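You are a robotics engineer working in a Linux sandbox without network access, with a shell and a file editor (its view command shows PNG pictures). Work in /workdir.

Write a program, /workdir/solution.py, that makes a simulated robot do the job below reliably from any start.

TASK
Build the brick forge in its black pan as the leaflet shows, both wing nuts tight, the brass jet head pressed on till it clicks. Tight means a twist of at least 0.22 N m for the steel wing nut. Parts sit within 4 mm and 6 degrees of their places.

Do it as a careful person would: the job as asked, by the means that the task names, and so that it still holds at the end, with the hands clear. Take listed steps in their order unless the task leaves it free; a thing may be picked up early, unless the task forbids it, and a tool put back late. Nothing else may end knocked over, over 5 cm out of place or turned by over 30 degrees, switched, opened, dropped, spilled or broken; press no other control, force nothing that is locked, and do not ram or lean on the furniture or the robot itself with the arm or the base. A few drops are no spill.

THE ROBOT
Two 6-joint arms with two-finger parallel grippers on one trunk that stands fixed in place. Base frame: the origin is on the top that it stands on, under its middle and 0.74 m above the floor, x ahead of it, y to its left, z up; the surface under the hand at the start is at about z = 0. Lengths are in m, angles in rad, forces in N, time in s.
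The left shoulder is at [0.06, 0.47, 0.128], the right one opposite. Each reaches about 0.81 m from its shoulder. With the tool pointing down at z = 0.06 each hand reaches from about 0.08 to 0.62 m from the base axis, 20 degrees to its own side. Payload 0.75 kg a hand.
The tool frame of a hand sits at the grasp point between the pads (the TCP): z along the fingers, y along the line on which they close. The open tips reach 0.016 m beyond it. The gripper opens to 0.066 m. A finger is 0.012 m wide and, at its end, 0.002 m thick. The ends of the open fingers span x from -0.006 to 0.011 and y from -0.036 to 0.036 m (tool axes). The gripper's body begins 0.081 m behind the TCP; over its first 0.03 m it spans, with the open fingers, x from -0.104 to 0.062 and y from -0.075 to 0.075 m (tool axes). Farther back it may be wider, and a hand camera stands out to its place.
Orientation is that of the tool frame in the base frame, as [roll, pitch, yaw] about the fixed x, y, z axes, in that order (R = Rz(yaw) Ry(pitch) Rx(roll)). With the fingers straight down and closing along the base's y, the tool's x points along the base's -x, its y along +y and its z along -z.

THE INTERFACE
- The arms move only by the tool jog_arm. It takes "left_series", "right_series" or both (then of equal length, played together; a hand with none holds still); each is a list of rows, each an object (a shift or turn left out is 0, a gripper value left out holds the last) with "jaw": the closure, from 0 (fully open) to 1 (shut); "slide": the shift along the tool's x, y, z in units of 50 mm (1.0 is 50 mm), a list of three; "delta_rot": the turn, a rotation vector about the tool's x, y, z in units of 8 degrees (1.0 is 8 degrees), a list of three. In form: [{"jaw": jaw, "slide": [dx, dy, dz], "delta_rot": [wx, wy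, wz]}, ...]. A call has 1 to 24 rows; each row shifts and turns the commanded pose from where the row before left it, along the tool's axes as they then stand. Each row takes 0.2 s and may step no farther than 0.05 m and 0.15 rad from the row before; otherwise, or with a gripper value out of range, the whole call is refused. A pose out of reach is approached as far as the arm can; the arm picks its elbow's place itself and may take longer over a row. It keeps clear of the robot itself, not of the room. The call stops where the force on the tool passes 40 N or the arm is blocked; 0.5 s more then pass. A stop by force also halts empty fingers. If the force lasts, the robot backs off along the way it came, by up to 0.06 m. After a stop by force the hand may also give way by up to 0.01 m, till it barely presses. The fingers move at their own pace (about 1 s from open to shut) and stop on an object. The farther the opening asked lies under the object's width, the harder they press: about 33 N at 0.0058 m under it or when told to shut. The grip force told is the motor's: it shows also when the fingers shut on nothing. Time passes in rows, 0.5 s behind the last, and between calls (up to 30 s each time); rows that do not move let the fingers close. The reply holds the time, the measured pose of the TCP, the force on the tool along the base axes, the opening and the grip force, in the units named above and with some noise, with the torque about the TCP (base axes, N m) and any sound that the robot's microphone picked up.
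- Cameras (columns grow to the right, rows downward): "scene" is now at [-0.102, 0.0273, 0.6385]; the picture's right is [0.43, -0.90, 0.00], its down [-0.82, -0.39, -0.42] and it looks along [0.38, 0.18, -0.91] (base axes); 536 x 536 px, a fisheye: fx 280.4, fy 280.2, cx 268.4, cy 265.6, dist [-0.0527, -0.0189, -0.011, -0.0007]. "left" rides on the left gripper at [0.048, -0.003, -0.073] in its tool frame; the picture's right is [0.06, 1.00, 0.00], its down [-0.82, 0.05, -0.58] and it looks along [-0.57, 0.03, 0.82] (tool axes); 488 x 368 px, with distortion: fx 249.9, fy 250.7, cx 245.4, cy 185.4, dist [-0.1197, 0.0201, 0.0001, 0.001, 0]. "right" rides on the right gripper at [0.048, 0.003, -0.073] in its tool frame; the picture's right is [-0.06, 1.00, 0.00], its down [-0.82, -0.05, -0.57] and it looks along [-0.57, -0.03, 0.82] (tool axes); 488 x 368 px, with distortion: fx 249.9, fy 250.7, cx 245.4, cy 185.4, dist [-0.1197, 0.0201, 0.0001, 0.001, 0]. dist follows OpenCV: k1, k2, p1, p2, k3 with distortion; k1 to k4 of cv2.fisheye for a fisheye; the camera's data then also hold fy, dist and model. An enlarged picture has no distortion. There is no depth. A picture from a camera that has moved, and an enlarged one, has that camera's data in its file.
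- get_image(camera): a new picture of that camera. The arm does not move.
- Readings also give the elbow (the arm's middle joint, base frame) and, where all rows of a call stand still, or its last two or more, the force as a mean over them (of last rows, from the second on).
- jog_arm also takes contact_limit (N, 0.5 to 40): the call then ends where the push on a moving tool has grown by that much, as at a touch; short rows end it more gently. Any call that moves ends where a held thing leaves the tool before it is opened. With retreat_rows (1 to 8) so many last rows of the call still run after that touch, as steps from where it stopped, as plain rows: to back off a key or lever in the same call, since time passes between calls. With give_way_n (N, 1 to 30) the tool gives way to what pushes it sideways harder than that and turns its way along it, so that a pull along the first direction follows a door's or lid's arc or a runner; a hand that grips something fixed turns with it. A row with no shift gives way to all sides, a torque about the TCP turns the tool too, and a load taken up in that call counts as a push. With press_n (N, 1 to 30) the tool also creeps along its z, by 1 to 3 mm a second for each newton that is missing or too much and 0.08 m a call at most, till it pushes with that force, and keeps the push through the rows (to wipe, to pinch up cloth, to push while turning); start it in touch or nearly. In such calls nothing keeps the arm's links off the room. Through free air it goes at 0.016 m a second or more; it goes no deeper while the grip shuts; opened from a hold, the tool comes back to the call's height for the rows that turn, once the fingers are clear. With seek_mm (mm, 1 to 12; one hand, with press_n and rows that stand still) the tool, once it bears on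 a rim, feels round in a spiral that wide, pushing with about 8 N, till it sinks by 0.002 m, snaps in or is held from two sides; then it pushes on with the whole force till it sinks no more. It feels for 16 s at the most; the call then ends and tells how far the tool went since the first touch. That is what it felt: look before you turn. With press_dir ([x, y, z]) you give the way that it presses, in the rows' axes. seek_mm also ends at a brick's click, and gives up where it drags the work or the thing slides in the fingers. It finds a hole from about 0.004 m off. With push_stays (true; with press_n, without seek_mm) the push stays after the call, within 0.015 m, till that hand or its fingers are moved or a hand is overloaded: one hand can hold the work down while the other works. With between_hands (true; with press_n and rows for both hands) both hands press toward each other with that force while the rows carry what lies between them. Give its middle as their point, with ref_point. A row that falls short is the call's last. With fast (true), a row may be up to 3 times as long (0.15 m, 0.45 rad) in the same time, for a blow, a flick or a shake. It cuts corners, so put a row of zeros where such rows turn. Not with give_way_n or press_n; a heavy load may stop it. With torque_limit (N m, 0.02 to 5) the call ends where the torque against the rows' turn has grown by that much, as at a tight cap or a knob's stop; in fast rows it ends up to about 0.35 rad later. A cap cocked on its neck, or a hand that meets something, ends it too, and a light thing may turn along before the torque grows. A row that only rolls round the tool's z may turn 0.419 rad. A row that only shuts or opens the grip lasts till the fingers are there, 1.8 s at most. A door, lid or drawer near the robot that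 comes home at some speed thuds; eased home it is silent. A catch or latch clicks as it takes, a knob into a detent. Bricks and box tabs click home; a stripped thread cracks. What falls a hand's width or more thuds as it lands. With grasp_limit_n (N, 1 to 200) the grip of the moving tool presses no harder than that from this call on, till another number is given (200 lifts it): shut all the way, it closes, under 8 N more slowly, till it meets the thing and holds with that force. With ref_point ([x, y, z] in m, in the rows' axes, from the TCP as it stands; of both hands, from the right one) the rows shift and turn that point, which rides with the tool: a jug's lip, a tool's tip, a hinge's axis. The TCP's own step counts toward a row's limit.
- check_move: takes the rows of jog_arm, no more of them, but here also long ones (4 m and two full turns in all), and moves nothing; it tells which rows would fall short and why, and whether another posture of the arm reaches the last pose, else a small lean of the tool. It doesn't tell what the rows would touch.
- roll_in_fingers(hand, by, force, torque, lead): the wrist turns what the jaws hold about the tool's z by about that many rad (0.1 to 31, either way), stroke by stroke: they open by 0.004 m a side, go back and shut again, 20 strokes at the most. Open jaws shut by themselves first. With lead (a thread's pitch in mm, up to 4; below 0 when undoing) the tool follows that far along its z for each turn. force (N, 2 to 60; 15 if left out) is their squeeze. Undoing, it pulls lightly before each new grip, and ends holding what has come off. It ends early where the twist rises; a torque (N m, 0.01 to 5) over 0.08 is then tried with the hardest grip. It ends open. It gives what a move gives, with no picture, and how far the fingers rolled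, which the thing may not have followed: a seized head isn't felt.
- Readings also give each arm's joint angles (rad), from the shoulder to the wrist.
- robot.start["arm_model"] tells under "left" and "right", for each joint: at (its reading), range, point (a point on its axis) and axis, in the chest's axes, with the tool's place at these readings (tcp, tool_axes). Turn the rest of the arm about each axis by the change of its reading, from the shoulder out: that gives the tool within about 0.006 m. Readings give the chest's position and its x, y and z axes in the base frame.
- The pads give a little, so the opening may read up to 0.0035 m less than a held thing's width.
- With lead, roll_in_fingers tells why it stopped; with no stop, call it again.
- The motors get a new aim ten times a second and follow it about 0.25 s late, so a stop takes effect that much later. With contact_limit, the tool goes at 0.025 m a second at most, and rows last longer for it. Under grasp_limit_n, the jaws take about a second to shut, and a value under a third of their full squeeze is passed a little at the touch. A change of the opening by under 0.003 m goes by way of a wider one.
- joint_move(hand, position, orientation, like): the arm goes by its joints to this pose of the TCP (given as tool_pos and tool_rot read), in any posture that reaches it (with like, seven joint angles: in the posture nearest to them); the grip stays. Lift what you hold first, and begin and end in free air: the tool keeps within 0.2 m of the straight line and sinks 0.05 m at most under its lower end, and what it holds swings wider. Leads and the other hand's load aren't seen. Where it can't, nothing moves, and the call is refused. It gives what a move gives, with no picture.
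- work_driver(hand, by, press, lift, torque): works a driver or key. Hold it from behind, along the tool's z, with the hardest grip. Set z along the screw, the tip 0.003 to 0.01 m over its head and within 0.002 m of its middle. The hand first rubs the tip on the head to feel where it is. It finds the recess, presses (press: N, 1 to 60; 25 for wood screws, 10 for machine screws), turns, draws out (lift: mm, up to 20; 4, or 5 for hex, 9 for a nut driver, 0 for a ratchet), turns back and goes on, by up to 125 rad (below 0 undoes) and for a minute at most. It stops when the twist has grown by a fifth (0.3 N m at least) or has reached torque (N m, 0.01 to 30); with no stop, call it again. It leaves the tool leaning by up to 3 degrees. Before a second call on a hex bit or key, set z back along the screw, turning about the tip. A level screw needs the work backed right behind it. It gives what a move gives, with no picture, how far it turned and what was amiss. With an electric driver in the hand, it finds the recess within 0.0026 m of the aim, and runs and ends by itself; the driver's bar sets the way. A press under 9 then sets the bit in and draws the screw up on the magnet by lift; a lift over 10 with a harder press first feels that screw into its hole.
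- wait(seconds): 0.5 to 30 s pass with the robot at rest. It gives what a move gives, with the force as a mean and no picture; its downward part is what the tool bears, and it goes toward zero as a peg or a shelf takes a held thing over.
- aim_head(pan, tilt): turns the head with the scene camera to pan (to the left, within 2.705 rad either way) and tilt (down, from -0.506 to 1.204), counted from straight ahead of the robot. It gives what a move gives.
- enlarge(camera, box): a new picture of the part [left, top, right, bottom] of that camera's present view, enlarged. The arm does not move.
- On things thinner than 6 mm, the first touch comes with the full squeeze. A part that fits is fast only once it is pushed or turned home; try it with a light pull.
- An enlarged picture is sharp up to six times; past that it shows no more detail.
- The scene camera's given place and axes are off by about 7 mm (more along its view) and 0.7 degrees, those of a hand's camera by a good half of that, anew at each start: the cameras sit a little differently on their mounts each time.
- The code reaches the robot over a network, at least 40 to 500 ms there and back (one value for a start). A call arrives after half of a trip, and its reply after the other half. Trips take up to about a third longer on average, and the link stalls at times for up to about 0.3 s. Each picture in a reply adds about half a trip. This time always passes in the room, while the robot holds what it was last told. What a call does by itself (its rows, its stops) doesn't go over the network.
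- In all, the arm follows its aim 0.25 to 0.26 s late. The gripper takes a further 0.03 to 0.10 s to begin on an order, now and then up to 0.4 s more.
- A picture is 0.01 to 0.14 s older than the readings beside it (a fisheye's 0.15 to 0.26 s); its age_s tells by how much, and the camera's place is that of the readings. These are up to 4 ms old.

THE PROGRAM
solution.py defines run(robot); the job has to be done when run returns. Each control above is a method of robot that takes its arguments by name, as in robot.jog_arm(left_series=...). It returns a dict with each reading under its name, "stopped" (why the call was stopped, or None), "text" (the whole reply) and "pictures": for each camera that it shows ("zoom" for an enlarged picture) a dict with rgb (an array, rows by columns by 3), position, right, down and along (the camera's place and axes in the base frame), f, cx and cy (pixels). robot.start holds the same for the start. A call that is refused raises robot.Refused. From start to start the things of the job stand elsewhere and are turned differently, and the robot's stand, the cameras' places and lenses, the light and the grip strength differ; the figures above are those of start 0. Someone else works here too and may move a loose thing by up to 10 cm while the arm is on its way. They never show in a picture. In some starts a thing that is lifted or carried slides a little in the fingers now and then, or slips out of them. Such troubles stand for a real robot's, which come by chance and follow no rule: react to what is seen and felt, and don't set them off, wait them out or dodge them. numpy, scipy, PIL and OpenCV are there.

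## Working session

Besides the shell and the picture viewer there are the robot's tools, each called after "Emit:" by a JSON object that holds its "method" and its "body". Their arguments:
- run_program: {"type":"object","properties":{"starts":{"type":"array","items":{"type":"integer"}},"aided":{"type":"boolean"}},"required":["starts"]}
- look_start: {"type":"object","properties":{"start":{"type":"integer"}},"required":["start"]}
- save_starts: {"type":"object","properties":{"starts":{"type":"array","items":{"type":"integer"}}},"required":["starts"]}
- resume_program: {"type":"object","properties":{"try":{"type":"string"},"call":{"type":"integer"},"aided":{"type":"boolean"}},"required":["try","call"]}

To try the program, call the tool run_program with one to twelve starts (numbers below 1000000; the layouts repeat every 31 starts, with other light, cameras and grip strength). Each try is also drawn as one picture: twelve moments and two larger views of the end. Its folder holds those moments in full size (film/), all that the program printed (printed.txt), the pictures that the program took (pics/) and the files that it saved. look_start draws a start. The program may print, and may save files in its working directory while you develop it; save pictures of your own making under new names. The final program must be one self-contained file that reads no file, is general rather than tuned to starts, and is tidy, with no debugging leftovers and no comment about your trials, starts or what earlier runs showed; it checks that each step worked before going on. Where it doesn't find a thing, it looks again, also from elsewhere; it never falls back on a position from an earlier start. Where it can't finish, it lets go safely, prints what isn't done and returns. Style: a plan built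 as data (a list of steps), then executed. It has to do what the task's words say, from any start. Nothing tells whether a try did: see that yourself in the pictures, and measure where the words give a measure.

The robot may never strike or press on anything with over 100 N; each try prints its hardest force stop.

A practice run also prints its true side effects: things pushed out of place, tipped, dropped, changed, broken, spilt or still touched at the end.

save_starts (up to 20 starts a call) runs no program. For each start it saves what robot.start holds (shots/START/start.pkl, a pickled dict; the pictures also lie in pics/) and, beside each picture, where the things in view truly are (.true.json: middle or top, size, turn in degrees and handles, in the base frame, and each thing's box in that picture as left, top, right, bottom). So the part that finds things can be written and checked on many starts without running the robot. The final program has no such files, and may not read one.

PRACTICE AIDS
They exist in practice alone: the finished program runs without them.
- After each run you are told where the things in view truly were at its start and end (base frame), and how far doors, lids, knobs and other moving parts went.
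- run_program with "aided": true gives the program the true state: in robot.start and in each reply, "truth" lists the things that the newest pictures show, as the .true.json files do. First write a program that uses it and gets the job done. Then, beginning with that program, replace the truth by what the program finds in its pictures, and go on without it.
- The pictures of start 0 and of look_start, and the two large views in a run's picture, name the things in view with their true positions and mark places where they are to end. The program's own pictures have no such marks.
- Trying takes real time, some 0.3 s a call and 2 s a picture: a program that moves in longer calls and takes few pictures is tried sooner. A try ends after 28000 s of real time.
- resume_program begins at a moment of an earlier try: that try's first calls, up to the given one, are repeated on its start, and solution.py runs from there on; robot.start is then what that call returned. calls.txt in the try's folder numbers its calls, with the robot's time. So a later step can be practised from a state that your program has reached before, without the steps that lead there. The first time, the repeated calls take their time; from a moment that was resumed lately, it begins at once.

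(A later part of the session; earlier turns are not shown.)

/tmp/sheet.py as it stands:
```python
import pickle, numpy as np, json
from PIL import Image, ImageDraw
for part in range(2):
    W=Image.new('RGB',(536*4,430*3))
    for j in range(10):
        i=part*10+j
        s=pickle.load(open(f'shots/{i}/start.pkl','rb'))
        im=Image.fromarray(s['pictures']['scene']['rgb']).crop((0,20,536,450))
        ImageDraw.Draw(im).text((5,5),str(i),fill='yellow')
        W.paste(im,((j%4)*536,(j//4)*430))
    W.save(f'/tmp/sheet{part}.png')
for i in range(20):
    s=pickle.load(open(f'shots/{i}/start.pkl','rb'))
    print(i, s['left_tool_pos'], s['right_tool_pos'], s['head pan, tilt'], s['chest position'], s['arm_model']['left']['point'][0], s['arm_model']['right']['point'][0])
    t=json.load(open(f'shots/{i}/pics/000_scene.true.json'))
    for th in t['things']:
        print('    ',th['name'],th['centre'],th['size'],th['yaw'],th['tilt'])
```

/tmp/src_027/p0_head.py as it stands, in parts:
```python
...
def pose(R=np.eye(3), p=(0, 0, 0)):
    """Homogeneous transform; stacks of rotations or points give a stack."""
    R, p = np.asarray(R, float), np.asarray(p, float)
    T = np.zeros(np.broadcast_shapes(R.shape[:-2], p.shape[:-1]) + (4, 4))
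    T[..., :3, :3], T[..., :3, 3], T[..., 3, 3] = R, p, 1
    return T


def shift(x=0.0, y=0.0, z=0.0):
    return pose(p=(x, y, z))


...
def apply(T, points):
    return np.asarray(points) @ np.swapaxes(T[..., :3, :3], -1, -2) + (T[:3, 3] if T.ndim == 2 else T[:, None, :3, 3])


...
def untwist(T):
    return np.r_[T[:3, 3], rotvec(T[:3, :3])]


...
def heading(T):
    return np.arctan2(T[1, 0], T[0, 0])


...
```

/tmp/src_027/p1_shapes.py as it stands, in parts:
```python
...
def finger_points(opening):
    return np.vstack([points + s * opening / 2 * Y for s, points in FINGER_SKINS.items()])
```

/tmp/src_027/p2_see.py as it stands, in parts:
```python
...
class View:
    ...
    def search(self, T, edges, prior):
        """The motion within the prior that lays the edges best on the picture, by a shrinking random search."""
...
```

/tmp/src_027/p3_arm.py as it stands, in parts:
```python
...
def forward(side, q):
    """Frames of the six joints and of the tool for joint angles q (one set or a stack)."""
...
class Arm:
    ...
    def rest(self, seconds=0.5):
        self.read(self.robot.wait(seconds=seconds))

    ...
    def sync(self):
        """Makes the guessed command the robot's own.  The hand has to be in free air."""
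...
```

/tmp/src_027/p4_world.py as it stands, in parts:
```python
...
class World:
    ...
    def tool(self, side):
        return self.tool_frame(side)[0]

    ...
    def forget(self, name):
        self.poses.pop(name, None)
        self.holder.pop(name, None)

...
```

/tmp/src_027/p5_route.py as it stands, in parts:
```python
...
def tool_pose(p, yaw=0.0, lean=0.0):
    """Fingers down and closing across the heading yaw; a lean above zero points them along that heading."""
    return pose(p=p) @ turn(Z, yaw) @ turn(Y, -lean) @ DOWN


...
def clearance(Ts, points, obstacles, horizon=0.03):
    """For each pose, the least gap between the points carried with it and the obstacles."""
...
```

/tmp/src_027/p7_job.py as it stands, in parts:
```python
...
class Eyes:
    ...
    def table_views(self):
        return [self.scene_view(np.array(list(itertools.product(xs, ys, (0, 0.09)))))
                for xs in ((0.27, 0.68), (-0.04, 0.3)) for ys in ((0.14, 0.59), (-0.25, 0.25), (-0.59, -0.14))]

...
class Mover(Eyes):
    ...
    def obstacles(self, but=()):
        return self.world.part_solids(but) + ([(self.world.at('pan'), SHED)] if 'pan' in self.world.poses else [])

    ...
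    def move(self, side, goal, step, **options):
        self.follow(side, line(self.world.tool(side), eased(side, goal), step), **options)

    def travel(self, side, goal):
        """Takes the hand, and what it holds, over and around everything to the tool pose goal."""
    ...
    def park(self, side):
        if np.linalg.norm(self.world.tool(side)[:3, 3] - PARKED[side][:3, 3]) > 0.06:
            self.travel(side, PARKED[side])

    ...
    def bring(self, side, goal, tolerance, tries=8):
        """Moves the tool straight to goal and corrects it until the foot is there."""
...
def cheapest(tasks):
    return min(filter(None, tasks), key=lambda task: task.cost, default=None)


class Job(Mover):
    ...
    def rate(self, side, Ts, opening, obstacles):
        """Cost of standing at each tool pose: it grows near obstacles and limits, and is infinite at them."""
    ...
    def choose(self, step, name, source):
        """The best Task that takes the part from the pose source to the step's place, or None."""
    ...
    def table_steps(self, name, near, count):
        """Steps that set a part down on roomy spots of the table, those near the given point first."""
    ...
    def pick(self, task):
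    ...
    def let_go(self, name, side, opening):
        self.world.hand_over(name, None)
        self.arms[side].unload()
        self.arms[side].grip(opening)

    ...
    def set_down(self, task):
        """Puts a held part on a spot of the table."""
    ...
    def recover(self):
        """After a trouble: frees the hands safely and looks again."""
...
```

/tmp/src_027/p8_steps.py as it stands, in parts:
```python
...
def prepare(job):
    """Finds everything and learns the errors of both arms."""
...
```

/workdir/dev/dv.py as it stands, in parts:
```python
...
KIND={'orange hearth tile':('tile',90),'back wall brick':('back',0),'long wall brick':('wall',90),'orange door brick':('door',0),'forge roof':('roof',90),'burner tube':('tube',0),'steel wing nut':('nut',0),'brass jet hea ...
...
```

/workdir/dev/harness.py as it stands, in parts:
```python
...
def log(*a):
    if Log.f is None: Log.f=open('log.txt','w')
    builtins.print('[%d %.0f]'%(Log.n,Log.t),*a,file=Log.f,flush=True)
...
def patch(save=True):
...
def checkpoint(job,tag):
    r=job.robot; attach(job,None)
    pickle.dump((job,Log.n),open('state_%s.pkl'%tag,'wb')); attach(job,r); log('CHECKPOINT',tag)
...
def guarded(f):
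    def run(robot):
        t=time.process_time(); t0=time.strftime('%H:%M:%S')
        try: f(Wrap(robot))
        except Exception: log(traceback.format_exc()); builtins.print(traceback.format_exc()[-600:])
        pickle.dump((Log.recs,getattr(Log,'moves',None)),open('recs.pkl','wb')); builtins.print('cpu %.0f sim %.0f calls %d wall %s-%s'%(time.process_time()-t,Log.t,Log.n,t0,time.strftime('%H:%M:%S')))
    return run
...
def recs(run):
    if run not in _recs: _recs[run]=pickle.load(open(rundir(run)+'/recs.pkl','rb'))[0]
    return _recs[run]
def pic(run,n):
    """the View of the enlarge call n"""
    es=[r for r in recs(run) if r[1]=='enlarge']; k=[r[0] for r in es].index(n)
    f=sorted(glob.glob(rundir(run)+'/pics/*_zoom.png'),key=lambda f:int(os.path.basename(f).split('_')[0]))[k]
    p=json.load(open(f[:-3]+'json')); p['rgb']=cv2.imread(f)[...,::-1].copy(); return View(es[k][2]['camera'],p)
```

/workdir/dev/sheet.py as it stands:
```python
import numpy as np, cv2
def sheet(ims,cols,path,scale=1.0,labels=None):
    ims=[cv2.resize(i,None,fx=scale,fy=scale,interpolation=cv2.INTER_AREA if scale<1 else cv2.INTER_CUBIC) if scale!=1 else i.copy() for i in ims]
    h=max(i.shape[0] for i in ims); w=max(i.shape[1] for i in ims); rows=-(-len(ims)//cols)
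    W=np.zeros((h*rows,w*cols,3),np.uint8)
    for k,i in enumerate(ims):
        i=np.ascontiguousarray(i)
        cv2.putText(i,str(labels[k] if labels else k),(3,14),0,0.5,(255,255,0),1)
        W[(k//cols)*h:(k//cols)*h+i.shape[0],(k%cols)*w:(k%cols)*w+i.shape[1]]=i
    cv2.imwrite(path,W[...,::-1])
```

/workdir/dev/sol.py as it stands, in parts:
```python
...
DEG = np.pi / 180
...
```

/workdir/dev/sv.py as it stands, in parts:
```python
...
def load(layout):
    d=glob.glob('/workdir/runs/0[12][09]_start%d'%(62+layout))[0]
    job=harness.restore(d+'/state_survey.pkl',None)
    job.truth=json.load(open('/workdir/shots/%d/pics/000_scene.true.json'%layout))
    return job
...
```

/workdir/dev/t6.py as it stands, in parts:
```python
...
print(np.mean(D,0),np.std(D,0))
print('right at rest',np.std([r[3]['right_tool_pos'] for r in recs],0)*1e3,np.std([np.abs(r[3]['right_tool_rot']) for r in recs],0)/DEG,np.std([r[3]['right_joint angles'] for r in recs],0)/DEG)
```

```bash
cd /workdir; cp solution.py dev/run_full.py; cat > solution.py <<'E'
import sys; sys.path.insert(0,'/workdir/dev')
from harness import *
import builtins
def run(robot):
    arm=Arm(robot,'left'); arm.sync(); out=[]
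    S=SHOULDERS['left']; b=-43*DEG
    def probe(Ts):
        T0=forward('left',arm.command)[-1]; rows=[]
        for T in Ts:
            st=untwist(inv(T0)@T); rows.append(dict(slide=(st[:3]/.05).tolist(),delta_rot=(st[3:]/(8*DEG)).tolist())); T0=T
        return robot.check_move(left_series=rows)
    first=True
    for jaw in (0.6,0.15):
      arm.jog([dict(jaw=jaw)])
      for z in (0.02,0.06):
        for yaw,lean in ((0,0),(0,-20),(0,-40),(180,0),(180,20),(180,40),(90,0),(90,30),(67,0),(67,-27),(67,27)):
            rs=np.arange(0.2,0.105,-0.005)
            Ts=[tool_pose((S[0]+r*np.cos(b),S[1]+r*np.sin(b),z),b+(yaw-1e-3)*DEG,lean*DEG) for r in rs]
            try: r=probe(Ts)
            except robot.Refused as e: builtins.print('refused',e); continue
            if first: builtins.print({k:v for k,v in r.items() if k!='pictures'}); first=False
            out.append((jaw,z,yaw,lean,r['text']))
    pickle.dump(out,open('probe.pkl','wb'))
E
```

```text
(no output)
```

Emit:
{"method": "run_program", "body": {"starts": [9], "aided": true}}

```text
start 9: the program ran to its end; ended at 20 s after 47 calls; force stops 0; side effects: none; picture: runs/028_start9/film.png
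truly, at the start (base frame, m): orange hearth tile middle [0.454, 0.228, 0.013], turned 90.0 degrees; back wall brick middle [0.155, 0.041, 0.043], turned 72.0 degrees; long wall brick middle [0.243, 0.26, 0.043], turned -81.0 degrees; long wall brick middle [0.535, 0.368, 0.043], turned 92.0 degrees; orange door brick middle [0.064, -0.212, 0.028], turned -1.0 degrees; forge roof middle [0.356, -0.144, 0.031], turned 167.0 degrees; burner tube middle [0.181, -0.206, 0.058], turned 60.0 degrees; steel wing nut middle [0.327, 0.385, 0.013], turned -71.0 degrees; steel wing nut middle [0.162, 0.374, 0.013], turned -156.0 degrees; brass jet head middle [0.178, -0.059, 0.027], turned 114.0 degrees
truly, at the end (base frame, m): orange hearth tile middle [0.454, 0.228, 0.013], turned 90.0 degrees; back wall brick middle [0.155, 0.041, 0.043], turned 72.0 degrees; long wall brick middle [0.243, 0.26, 0.043], turned -81.0 degrees; long wall brick middle [0.535, 0.368, 0.043], turned 92.0 degrees; orange door brick middle [0.064, -0.212, 0.028], turned -1.0 degrees; forge roof middle [0.356, -0.144, 0.031], turned 167.0 degrees; burner tube middle [0.181, -0.206, 0.058], turned 60.0 degrees; steel wing nut middle [0.327, 0.385, 0.013], turned -71.0 degrees; steel wing nut middle [0.162, 0.374, 0.013], turned -156.0 degrees; brass jet head middle [0.178, -0.059, 0.027], turned 114.0 degrees
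{'stopped': None, 'text': "left hand would fall short: row 13, 14, 15, 16, 17, 18, 19, 20 (row 13: the arm would meet the robot's body; short by 0.004 m and 0.0 rad; no clear posture reaches the last pose from here)", 'left hand would fall short': "row 13, 14, 15, 16, 17, 18, 19, 20 (row 13: the arm would meet the robot's body; short by 0.004 m and 0.0 rad; no clear posture reaches the last pose from here)", 'truth': [{'name': 'orange hearth tile', 'centre': [0.454, 0.228, 0.013], 'size': [0.052, 0.15, 0.025], 'yaw': 90.0, 'tilt': 0, 'foot_top_z': [0.0, 0.025]}, {'name': 'back wall brick', 'centre': [0.155, 0.041, 0.043], 'size': [0.126, 0.032, 0.085], 'yaw': 72.0, 'tilt': 0, 'foot_top_z': [0.0, 0.085]}, {'name': 'long wall brick', 'centre': [0.243, 0.26, 0.043], 'size': [0.032, 0.15, 0.085], 'yaw': -81.0, 'tilt': 0, 'foot_top_z': [0.0, 0.085]}, {'name': 'long wall brick', 'centre': [0.535, 0.368, 0.043], 'size': [0.032, 0.15, 0.085], 'yaw': 92.0, 'tilt': 0, 'foot_top_z': [0.0, 0.085]}, {'name': 'orange door brick', 'centre': [0.064, -0.212, 0.028], 'size': [0.07, 0.032, 0.055], 'yaw': -1.0, 'tilt': 0, 'foot_top_z': [0.0, 0.055]}, {'name': 'forge roof', 'centre': [0.356, -0.144, 0.031], 'size': [0.206, 0.183, 0.061], 'yaw': 167.0, 'tilt': 0, 'foot_top_z': [0.0, 0.061]}, {'name': 'burner tube', 'centre': [0.181, -0.206, 0.058], 'size': [0.029, 0.029, 0.115], 'yaw': 60.0, 'tilt': 0, 'foot_top_z': [0.0, 0.115]}, {'name': 'steel wing nut', 'centre': [0.327, 0.385, 0.013], 'size': [0.047, 0.019, 0.025], 'yaw': -71.0, 'tilt': 0, 'foot_top_z': [0.0, 0.025]}, {'name': 'steel wing nut', 'centre': [0.162, 0.374, 0.013], 'size': [0.047, 0.019, 0.025], 'yaw': -156.0, 'tilt': 0, 'foot_top_z': [0.0, 0.025]}, {'name': 'brass jet head', 'centre': [0.178, -0.059, 0.027], 'size': [0.03, 0.03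, 0.054], 'yaw': 114.0, 'tilt': 0, 'foot_top_z': [0.0, 0.054]}]}
```

```bash
cd /workdir/dev; cp run_full.py ../solution.py; python - <<'E'
import pickle,re,numpy as np
rs=np.arange(0.2,0.105,-0.005)
for jaw,z,yaw,lean,t in pickle.load(open('../runs/028_start9/probe.pkl','rb')):
    m=re.search(r'row (\d+): ([^;]*); short by ([\d.]+)',t)
    print(jaw,z,yaw,lean, '%.3f %s'%(rs[int(m[1])-1]+float(m[3]),m[2][-24:]) if m else t[:60])
E
```

```text
0.6 0.02 0 0 0.144 ld meet the robot's body
0.6 0.02 0 -20 0.127 ld meet the robot's body
0.6 0.02 0 -40 0.122 ld meet the robot's body
0.6 0.02 180 0 0.206 d (1 is at the shoulder)
0.6 0.02 180 20 0.212 d (1 is at the shoulder)
0.6 0.02 180 40 0.213 d (1 is at the shoulder)
0.6 0.02 90 0 0.158 ld meet the robot's body
0.6 0.02 90 30 0.171 ld meet the robot's body
0.6 0.02 67 0 0.163 ld meet the robot's body
0.6 0.02 67 -27 0.155 ld meet the robot's body
0.6 0.02 67 27 0.202 ld meet the robot's body
0.6 0.06 0 0 0.132 ld meet the robot's body
0.6 0.06 0 -20 0.131 ld meet the robot's body
0.6 0.06 0 -40 0.134 ld meet the robot's body
0.6 0.06 180 0 0.208 d (1 is at the shoulder)
0.6 0.06 180 20 0.211 d (1 is at the shoulder)
0.6 0.06 180 40 0.211 d (1 is at the shoulder)
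0.6 0.06 90 0 0.150 ld meet the robot's body
0.6 0.06 90 30 0.148 ld meet the robot's body
0.6 0.06 67 0 0.153 ld meet the robot's body
0.6 0.06 67 -27 0.147 ld meet the robot's body
0.6 0.06 67 27 0.160 ld meet the robot's body
0.15 0.02 0 0 0.139 ld meet the robot's body
0.15 0.02 0 -20 0.124 ld meet the robot's body
0.15 0.02 0 -40 0.118 ld meet the robot's body
0.15 0.02 180 0 0.206 d (1 is at the shoulder)
0.15 0.02 180 20 0.212 d (1 is at the shoulder)
0.15 0.02 180 40 0.213 d (1 is at the shoulder)
0.15 0.02 90 0 0.173 ld meet the robot's body
0.15 0.02 90 30 0.171 ld meet the robot's body
0.15 0.02 67 0 0.177 ld meet the robot's body
0.15 0.02 67 -27 0.167 ld meet the robot's body
0.15 0.02 67 27 0.202 ld meet the robot's body
0.15 0.06 0 0 0.129 ld meet the robot's body
0.15 0.06 0 -20 0.129 ld meet the robot's body
0.15 0.06 0 -40 0.131 ld meet the robot's body
0.15 0.06 180 0 0.208 d (1 is at the shoulder)
0.15 0.06 180 20 0.211 d (1 is at the shoulder)
0.15 0.06 180 40 0.211 d (1 is at the shoulder)
0.15 0.06 90 0 0.164 ld meet the robot's body
0.15 0.06 90 30 0.163 ld meet the robot's body
0.15 0.06 67 0 0.166 ld meet the robot's body
0.15 0.06 67 -27 0.160 ld meet the robot's body
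0.15 0.06 67 27 0.176 ld meet the robot's body
```

```bash
cd /workdir/dev; export OMP_NUM_THREADS=1 OPENBLAS_NUM_THREADS=1; cat > t27.py <<'E'
from harness import *
import re
rs=np.arange(0.2,0.105,-0.005); S=SHOULDERS['left']; b=-43*DEG; rows=[]
for jaw,z,yaw,lean,t in pickle.load(open('../runs/028_start9/probe.pkl','rb')):
    m=re.search(r'row (\d+): ([^;]*); short by ([\d.]+)',t)
    if 'meet' not in m[2] or m[1]=='1': continue
    r=rs[int(m[1])-1]+float(m[3]); T=tool_pose((S[0]+r*np.cos(b),S[1]+r*np.sin(b),z),b+yaw*DEG,lean*DEG)
    rows.append((jaw,z,yaw,lean,r,T))
    f=finger_points(OPEN*(1-jaw)); tips=f[f[:,2]>-0.033]
    print(jaw,z,yaw,lean,'%.3f'%r,*[[round(clearance(T[None],pts,[(np.eye(4),[s])],.08)[0]*1e3) for pts in (tips,f,PALM_SKIN)] for s in TRUNK[2:4]])
E
python t27.py
```

```text
0.6 0.02 0 0 0.144 [16, 16, 61] [50, 43, 8]
0.6 0.02 0 -20 0.127 [-1, -1, 66] [39, 39, 18]
0.6 0.02 0 -40 0.122 [-9, -9, 68] [31, 31, 44]
0.6 0.02 90 0 0.158 [16, 16, 66] [45, 30, 7]
0.6 0.02 90 30 0.171 [25, 25, 47] [58, 43, 21]
0.6 0.02 67 0 0.163 [19, 19, 65] [45, 29, 12]
0.6 0.02 67 -27 0.155 [14, 14, 50] [44, 40, 27]
0.6 0.02 67 27 0.202 [42, 42, 50] [80, 60, 36]
0.6 0.06 0 0 0.132 [21, 21, 80] [38, 31, -4]
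0.6 0.06 0 -20 0.131 [23, 23, 80] [43, 43, 22]
0.6 0.06 0 -40 0.134 [24, 24, 80] [43, 43, 55]
0.6 0.06 90 0 0.150 [29, 29, 80] [37, 22, -1]
0.6 0.06 90 30 0.148 [26, 26, 76] [35, 20, -2]
0.6 0.06 67 0 0.153 [29, 29, 80] [35, 19, 2]
0.6 0.06 67 -27 0.147 [26, 26, 80] [36, 32, 20]
0.6 0.06 67 27 0.160 [35, 35, 69] [38, 19, -4]
0.15 0.02 0 0 0.139 [14, 14, 61] [48, 42, 3]
0.15 0.02 0 -20 0.124 [-1, -1, 65] [39, 39, 15]
0.15 0.02 0 -40 0.118 [-10, -10, 66] [30, 30, 40]
0.15 0.02 90 0 0.173 [17, 17, 66] [45, 30, 22]
0.15 0.02 90 30 0.171 [12, 12, 47] [43, 29, 21]
0.15 0.02 67 0 0.177 [19, 19, 66] [45, 29, 26]
0.15 0.02 67 -27 0.167 [13, 13, 55] [43, 40, 38]
0.15 0.02 67 27 0.202 [30, 30, 50] [66, 45, 36]
0.15 0.06 0 0 0.129 [21, 21, 80] [39, 32, -7]
0.15 0.06 0 -20 0.129 [23, 23, 80] [43, 43, 20]
0.15 0.06 0 -40 0.131 [24, 24, 80] [42, 42, 52]
0.15 0.06 90 0 0.164 [28, 28, 80] [36, 21, 13]
0.15 0.06 90 30 0.163 [26, 26, 80] [35, 21, 13]
0.15 0.06 67 0 0.166 [29, 29, 80] [34, 18, 15]
0.15 0.06 67 -27 0.160 [26, 26, 80] [36, 33, 31]
0.15 0.06 67 27 0.176 [37, 37, 74] [40, 20, 11]
```

```bash
cd /workdir/dev; python - <<'E'
import pickle,re
print(*sorted({re.sub(r'[\d.]+(, )?','',t) for *_,t in pickle.load(open('../runs/028_start9/probe.pkl','rb'))}),sep='\n')
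E
python t14.py 2; ls ../shots/2/pics; cat > /tmp/v2.py <<'E'
import cv2
im=cv2.imread('/workdir/shots/2/pics/000_scene.png'); cv2.imwrite('/tmp/a.png',cv2.resize(im,None,fx=2,fy=2,interpolation=cv2.INTER_CUBIC))
E
python /tmp/v2.py; python -c "
import pickle,sys
from dv import *
G=pickle.load(open('survey_truth.pkl','rb'))
for n,T in G[2]['poses'].items(): print(n,T[:3,3].round(3),round(heading(T)/DEG))"
```

```text
left hand would fall short: row  (row : joint  at its end ( is at the shoulder); short by  m and  rad; no clear posture reaches the last pose from here)
left hand would fall short: row  (row : the arm would meet the robot's body; short by  m and  rad; no clear posture reaches the last pose from here)
2 11s  | tile L0(2.8) out[-20.  20.][tile]>[0.17 0.09]>R20(1.3) | back L34(0.6) | wall L41(0.9 g5.6/10.4) | wall L20(0.6) | roof R27(0.7 g7.1/10.6) | nut L0(0.1) | nut L10(0.5)[second nut]>[ 0.2  -0.09]>R0(0.1) | tube R34(0.6) | jet R27(0.7) | door R0(1.0)
000_left.json
000_left.png
000_left.true.json
000_right.json
000_right.png
000_right.true.json
000_scene.json
000_scene.png
000_scene.true.json
tile [ 0.37  0.15 -0.  ] -23
back wall [ 0.57  0.23 -0.  ] -175
first wall [ 0.38  0.26 -0.  ] -161
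second wall [ 0.38  0.36 -0.  ] -8
door [ 0.06 -0.2  -0.  ] 149
roof [ 0.38 -0.21  0.  ] 158
tube [ 0.14 -0.32  0.  ] 54
first nut [0.2  0.22 0.  ] 166
second nut [0.61 0.29 0.  ] 19
jet [ 0.4  -0.42  0.  ] -173
leaflet [ 0.63 -0.28  0.  ] 1
pan [ 0.39 -0.    0.  ] 0
```

View /tmp/a.png

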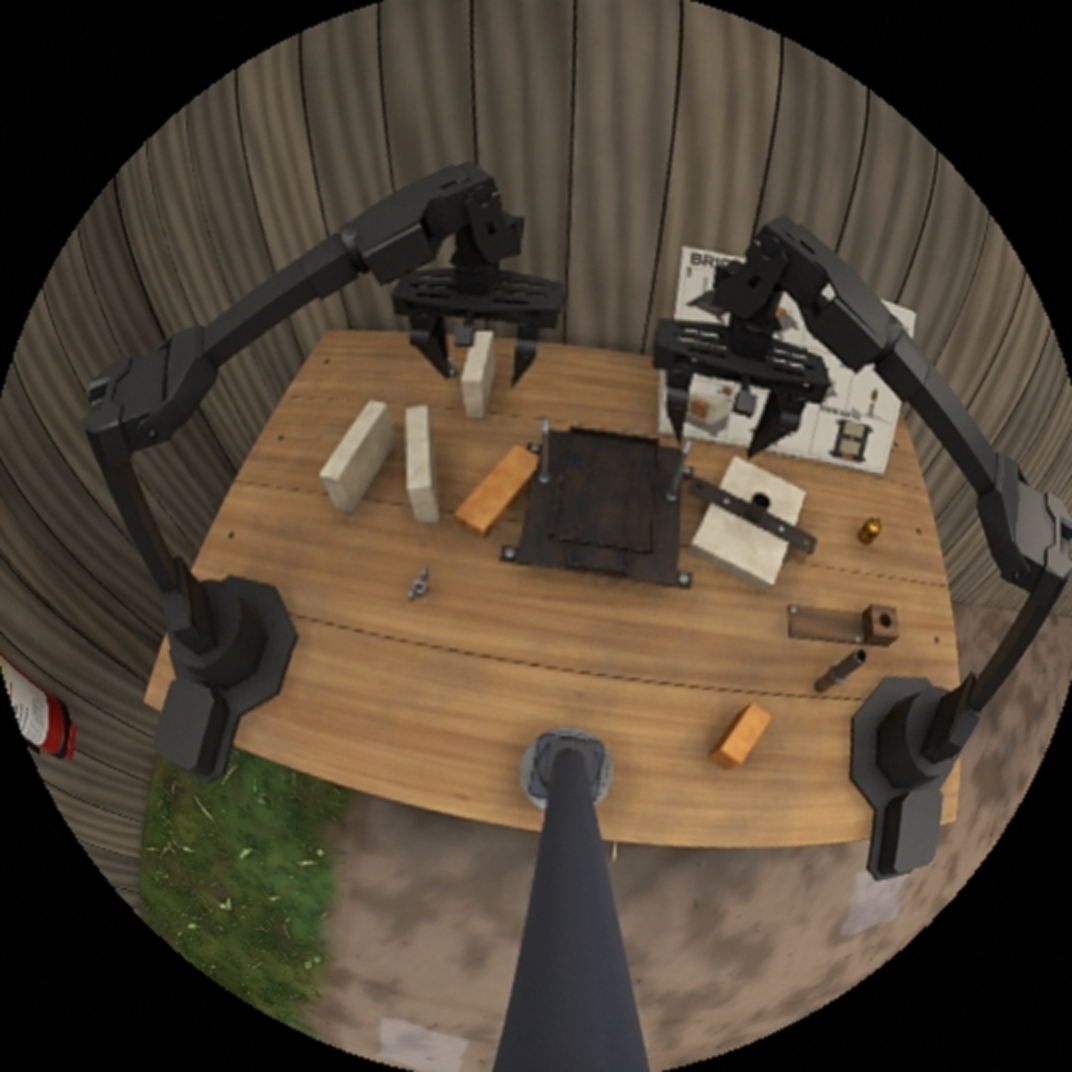

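```bash
cd /workdir; cat > dev/topple.py <<'E'
"""practice only: lays parts on their sides to develop the recovery on"""
from harness import *
def topple(job,name,rng):
    w=job.world; kind=PARTS[name]
    ts=[job.choose(stop,name,w.at(name)) for stop in job.table_steps(name,w.at(name)[:3,3],4)]
    ts=[t for t in ts if t]
    if not ts: return
    t=job.pick(cheapest(ts)); side=t.side; pts=SKINS[kind]; tool=inv(w.poses[name])
    ang=dict(nut=rng.choice([60,75]),tube=35,jet=55,door=42,wall=30,back=30)[kind]*DEG
    stops=job.table_steps(name,w.at(name)[:3,3]*.5+np.array([.15,.1*np.sign(SHOULDERS[side][1]),0]),60)
    for stop in stops:
        for k in range(12):
            axis=X if kind in('door','wall','back') else rot(rng.uniform(0,6.3)*Z)@X
            R=rot(rng.uniform(0,6.3)*Z)@rot(rng.choice([-1,1])*ang*axis)
            P=w.at('pan')@stop.place@pose(R,(.004-(pts@R[2]).min())*Z); goal=P@tool
            if job.rate(side,np.array([goal,shift(z=.03)@goal,goal@shift(z=-.05)]),.06,job.obstacles([name])).max()<.3 and apply(goal,np.vstack([finger_points(.066),PALM_SKIN]))[:,2].min()>.003:
                job.travel(side,shift(z=.03)@goal); job.bring(side,goal,.002); job.let_go(name,side,OPEN); job.arms[side].rest(1)
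                w.forget(name); job.move(side,w.tool(side)@shift(z=-.05),.008)
                # keep clear of it
                tr=[x for x in job.robot.get_image(camera='scene')['truth'] if x['name'] in KIND and KIND[x['name']][0]==kind]
                log('TOPPLED',name,P[:3,3].round(3),tr); w.put(name,P,NUDGED); return
    log('no pose for',name); job.set_down(t)
def go(robot):
    patch(False); job=Job(robot); prepare(job); rng=np.random.default_rng(int(robot.start['right_tool_pos'][0]*1e4)); gone=[]
    for name in ('first nut','second nut','jet head','tube','door','back wall'):
        try: topple(job,name,rng); gone.append(name)
        except Trouble as e: log('trouble',name,e); job.recover()
    for s in job.arms: job.park(s)
    for n in gone: job.world.forget(n)
    checkpoint(job,'0'); job.table_views(); log('TRUTH',*job.robot.get_image(camera='scene')['truth'])
run=guarded(go)
E
cat > solution.py <<'E'
import sys; sys.path.insert(0,'/workdir/dev')
from topple import run
E
```

```text
(no output)
```

Emit:
{"method": "run_program", "body": {"starts": [0,6,7,16], "aided": true}}

```text
start 0: the program ran to its end; ended at 314 s after 207 calls; force stops 0; side effects: none; picture: runs/029_start0/film.png
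truly, at the start (base frame, m): orange hearth tile middle [0.443, 0.178, 0.013], turned 71.0 degrees; back wall brick middle [0.579, 0.315, 0.043], turned -83.0 degrees; long wall brick middle [0.308, 0.299, 0.043], turned -101.0 degrees; long wall brick middle [0.291, 0.393, 0.043], turned -93.0 degrees; orange door brick middle [0.165, 0.109, 0.028], turned 103.0 degrees; forge roof middle [0.355, -0.26, 0.031], turned 173.0 degrees; burner tube middle [0.168, -0.312, 0.058], turned -127.0 degrees; steel wing nut middle [0.117, 0.005, 0.013], turned 21.0 degrees; steel wing nut middle [0.027, 0.262, 0.013], turned -72.0 degrees; brass jet head middle [0.233, -0.058, 0.027], turned -38.0 degrees; leaflet middle [0.601, -0.355, 0.133], turned -91.0 degrees
truly, at the end (base frame, m): orange hearth tile middle [0.443, 0.178, 0.013], turned 71.0 degrees; back wall brick middle [0.532, 0.333, 0.016], turned -47.0 degrees; long wall brick middle [0.308, 0.299, 0.043], turned -101.0 degrees; long wall brick middle [0.291, 0.393, 0.043], turned -93.0 degrees; orange door brick middle [0.165, 0.109, 0.028], turned 103.0 degrees; forge roof middle [0.355, -0.26, 0.031], turned 173.0 degrees; burner tube middle [0.123, -0.37, 0.015], turned -132.0 degrees; steel wing nut middle [0.132, -0.003, 0.013], turned 0.0 degrees; steel wing nut middle [0.101, 0.267, 0.013], turned -180.0 degrees; brass jet head middle [0.173, 0.001, 0.015], turned 144.0 degrees; leaflet middle [0.601, -0.355, 0.133], turned -91.0 degrees
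cpu 105 sim 313 calls 207 wall 02:22:06-02:32:23

start 6: the program ran to its end; ended at 270 s after 170 calls; force stops 0; side effects: none; picture: runs/029_start6/film.png
truly, at the start (base frame, m): orange hearth tile middle [0.115, 0.148, 0.013], turned -144.0 degrees; back wall brick middle [0.296, 0.18, 0.043], turned -69.0 degrees; long wall brick middle [0.175, 0.317, 0.043], turned -172.0 degrees; long wall brick middle [0.467, 0.247, 0.043], turned -79.0 degrees; orange door brick middle [0.367, -0.414, 0.028], turned 179.0 degrees; forge roof middle [0.386, -0.251, 0.031], turned 86.0 degrees; burner tube middle [0.403, -0.536, 0.058], turned 177.0 degrees; steel wing nut middle [0.328, 0.323, 0.013], turned 79.0 degrees; steel wing nut middle [0.141, 0.02, 0.013], turned 41.0 degrees; brass jet head middle [0.201, -0.257, 0.03], turned -22.0 degrees; leaflet middle [0.612, -0.359, 0.133], turned -86.0 degrees
truly, at the end (base frame, m): orange hearth tile middle [0.115, 0.148, 0.013], turned -144.0 degrees; back wall brick middle [0.296, 0.18, 0.043], turned -69.0 degrees; long wall brick middle [0.175, 0.317, 0.043], turned -172.0 degrees; long wall brick middle [0.467, 0.247, 0.043], turned -79.0 degrees; orange door brick middle [0.367, -0.414, 0.028], turned 178.0 degrees; forge roof middle [0.386, -0.251, 0.031], turned 86.0 degrees; burner tube middle [0.373, -0.384, 0.015], turned -93.0 degrees; steel wing nut middle [0.325, 0.278, 0.009], turned -145.0 degrees; steel wing nut middle [0.195, -0.155, 0.013], turned -81.0 degrees; brass jet head middle [0.201, -0.257, 0.03], turned -22.0 degrees; leaflet middle [0.612, -0.359, 0.133], turned -86.0 degrees
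cpu 98 sim 266 calls 170 wall 02:22:06-02:30:50

start 7: the program ran to its end; ended at 292 s after 195 calls; force stops 0; side effects: none; picture: runs/029_start7/film.png
truly, at the start (base frame, m): orange hearth tile middle [0.192, 0.243, 0.013], turned 135.0 degrees; back wall brick middle [0.333, 0.292, 0.043], turned 103.0 degrees; long wall brick middle [0.137, 0.073, 0.043], turned 41.0 degrees; long wall brick middle [0.476, 0.208, 0.043], turned -129.0 degrees; orange door brick middle [0.195, -0.056, 0.028], turned 53.0 degrees; forge roof middle [0.366, -0.247, 0.031], turned -80.0 degrees; burner tube middle [0.338, -0.461, 0.058], turned -88.0 degrees; steel wing nut middle [0.564, 0.359, 0.013], turned 146.0 degrees; steel wing nut middle [0.472, 0.357, 0.013], turned 138.0 degrees; brass jet head middle [0.134, -0.218, 0.027], turned -129.0 degrees; leaflet middle [0.617, -0.215, 0.133], turned -88.0 degrees
truly, at the end (base frame, m): orange hearth tile middle [0.192, 0.243, 0.013], turned 135.0 degrees; back wall brick middle [0.345, 0.223, 0.044], turned -132.0 degrees; long wall brick middle [0.137, 0.073, 0.043], turned 41.0 degrees; long wall brick middle [0.476, 0.208, 0.043], turned -130.0 degrees; orange door brick middle [0.195, -0.056, 0.028], turned 53.0 degrees; forge roof middle [0.366, -0.247, 0.031], turned -80.0 degrees; burner tube middle [0.301, -0.428, 0.015], turned 163.0 degrees; steel wing nut middle [0.55, 0.341, 0.009], turned 151.0 degrees; steel wing nut middle [0.472, 0.357, 0.013], turned 138.0 degrees; brass jet head middle [0.177, -0.176, 0.015], turned -104.0 degrees
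cpu 93 sim 292 calls 195 wall 02:22:04-02:31:30

start 16: the program ran to its end; ended at 329 s after 211 calls; force stops 0; side effects: none; picture: runs/029_start16/film.png
truly, at the start (base frame, m): orange hearth tile middle [0.355, 0.293, 0.013], turned -93.0 degrees; back wall brick middle [0.546, 0.198, 0.043], turned 12.0 degrees; long wall brick middle [0.165, 0.071, 0.043], turned -130.0 degrees; long wall brick middle [0.06, 0.211, 0.043], turned -89.0 degrees; orange door brick middle [0.172, -0.266, 0.028], turned 61.0 degrees; forge roof middle [0.374, -0.256, 0.031], turned -168.0 degrees; burner tube middle [0.428, -0.408, 0.058], turned -164.0 degrees; steel wing nut middle [0.256, 0.381, 0.013], turned -172.0 degrees; steel wing nut middle [0.282, 0.155, 0.013], turned 103.0 degrees; brass jet head middle [0.159, -0.341, 0.027], turned 132.0 degrees; leaflet middle [0.611, -0.331, 0.133], turned -90.0 degrees
truly, at the end (base frame, m): orange hearth tile middle [0.354, 0.294, 0.013], turned -92.0 degrees; back wall brick middle [0.387, 0.226, 0.03], turned -92.0 degrees; long wall brick middle [0.165, 0.071, 0.043], turned -130.0 degrees; long wall brick middle [0.06, 0.211, 0.043], turned -89.0 degrees; orange door brick middle [0.231, -0.217, 0.016], turned 79.0 degrees; forge roof middle [0.374, -0.256, 0.031], turned -168.0 degrees; burner tube middle [0.428, -0.408, 0.058], turned -164.0 degrees; steel wing nut middle [0.209, 0.346, 0.013], turned -160.0 degrees; steel wing nut middle [0.284, 0.206, 0.013], turned 0.0 degrees; brass jet head middle [0.133, -0.147, 0.015], turned -111.0 degrees; leaflet middle [0.611, -0.331, 0.133], turned -90.0 degrees
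cpu 98 sim 328 calls 211 wall 02:22:02-02:32:30
```

```bash
cd /workdir; for s in 0 6 7 16; do echo == $s; grep -E "trouble|no pose" runs/029_start$s/log.txt | cut -c1-150; grep TRUTH runs/029_start$s/log.txt | tr '{' '\n' | grep -v "'tilt': 0" | grep tilt | cut -c1-200;  grep CHECKPOINT runs/029_start$s/log.txt; done; cd dev; python - <<'E'
from harness import *
ims=[]
for s in (0,6,7,16):
    R=recs('029_start%d'%s); ns=[r[0] for r in R if r[1]=='enlarge'][-6:]
    ims+=[pic('029_start%d'%s,n).rgb for n in (ns[0],ns[4],ns[5])]
sheet(ims,4,'/tmp/a.png',.8,[str(i) for i in range(12)])
E
```

```text
== 0
[46 94] no pose for first nut
[78 143] no pose for second nut
[160 264] trouble door the tube has been moved
'name': 'back wall brick', 'centre': [0.532, 0.333, 0.016], 'size': [0.126, 0.032, 0.085], 'yaw': -47.0, 'tilt': 90, 'foot_top_z': [0.0, 0.032]} 
'name': 'burner tube', 'centre': [0.123, -0.37, 0.015], 'size': [0.029, 0.029, 0.115], 'yaw': -132.0, 'tilt': 90, 'foot_top_z': [-0.006, 0.035]} 
'name': 'brass jet head', 'centre': [0.173, 0.001, 0.015], 'size': [0.03, 0.03, 0.054], 'yaw': 144.0, 'tilt': 90, 'foot_top_z': [-0.006, 0.036]} 
[200 313] CHECKPOINT 0
== 6
[97 183] trouble jet head the first nut has been moved
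[149 255] trouble back wall the tube has been moved
'name': 'burner tube', 'centre': [0.373, -0.384, 0.015], 'size': [0.029, 0.029, 0.115], 'yaw': -93.0, 'tilt': 90, 'foot_top_z': [-0.002, 0.031]} 
'name': 'steel wing nut', 'centre': [0.325, 0.278, 0.009], 'size': [0.047, 0.019, 0.025], 'yaw': -145.0, 'tilt': 90, 'foot_top_z': [-0.006, 0.024]} 
'name': 'brass jet head', 'centre': [0.201, -0.257, 0.03], 'size': [0.03, 0.03, 0.054], 'yaw': -22.0, 'tilt': 13, 'foot_top_z': [-0.001, 0.06]} 
[163 266] CHECKPOINT 0
== 7
[67 124] trouble second nut the first nut has been moved
[143 230] trouble door the tube has been moved
'name': 'back wall brick', 'centre': [0.345, 0.223, 0.044], 'size': [0.126, 0.032, 0.085], 'yaw': -132.0, 'tilt': 29, 'foot_top_z': [-0.001, 0.089]} 
'name': 'burner tube', 'centre': [0.301, -0.428, 0.015], 'size': [0.029, 0.029, 0.115], 'yaw': 163.0, 'tilt': 90, 'foot_top_z': [-0.004, 0.033]} 
'name': 'steel wing nut', 'centre': [0.55, 0.341, 0.009], 'size': [0.047, 0.019, 0.025], 'yaw': 151.0, 'tilt': 90, 'foot_top_z': [-0.006, 0.024]} 
'name': 'brass jet head', 'centre': [0.177, -0.176, 0.015], 'size': [0.03, 0.03, 0.054], 'yaw': -104.0, 'tilt': 90, 'foot_top_z': [-0.006, 0.036]}
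[188 292] CHECKPOINT 0
== 16
[49 101] no pose for first nut
[70 141] trouble second nut the second nut is not where it should be
[120 213] trouble tube the jet head has been moved
'name': 'back wall brick', 'centre': [0.387, 0.226, 0.03], 'size': [0.126, 0.032, 0.085], 'yaw': -92.0, 'tilt': 90, 'foot_top_z': [-0.001, 0.062]} 
'name': 'orange door brick', 'centre': [0.231, -0.217, 0.016], 'size': [0.07, 0.032, 0.055], 'yaw': 79.0, 'tilt': 90, 'foot_top_z': [0.0, 0.032]} 
'name': 'brass jet head', 'centre': [0.133, -0.147, 0.015], 'size': [0.03, 0.03, 0.054], 'yaw': -111.0, 'tilt': 90, 'foot_top_z': [-0.002, 0.032]} 
[204 328] CHECKPOINT 0
```

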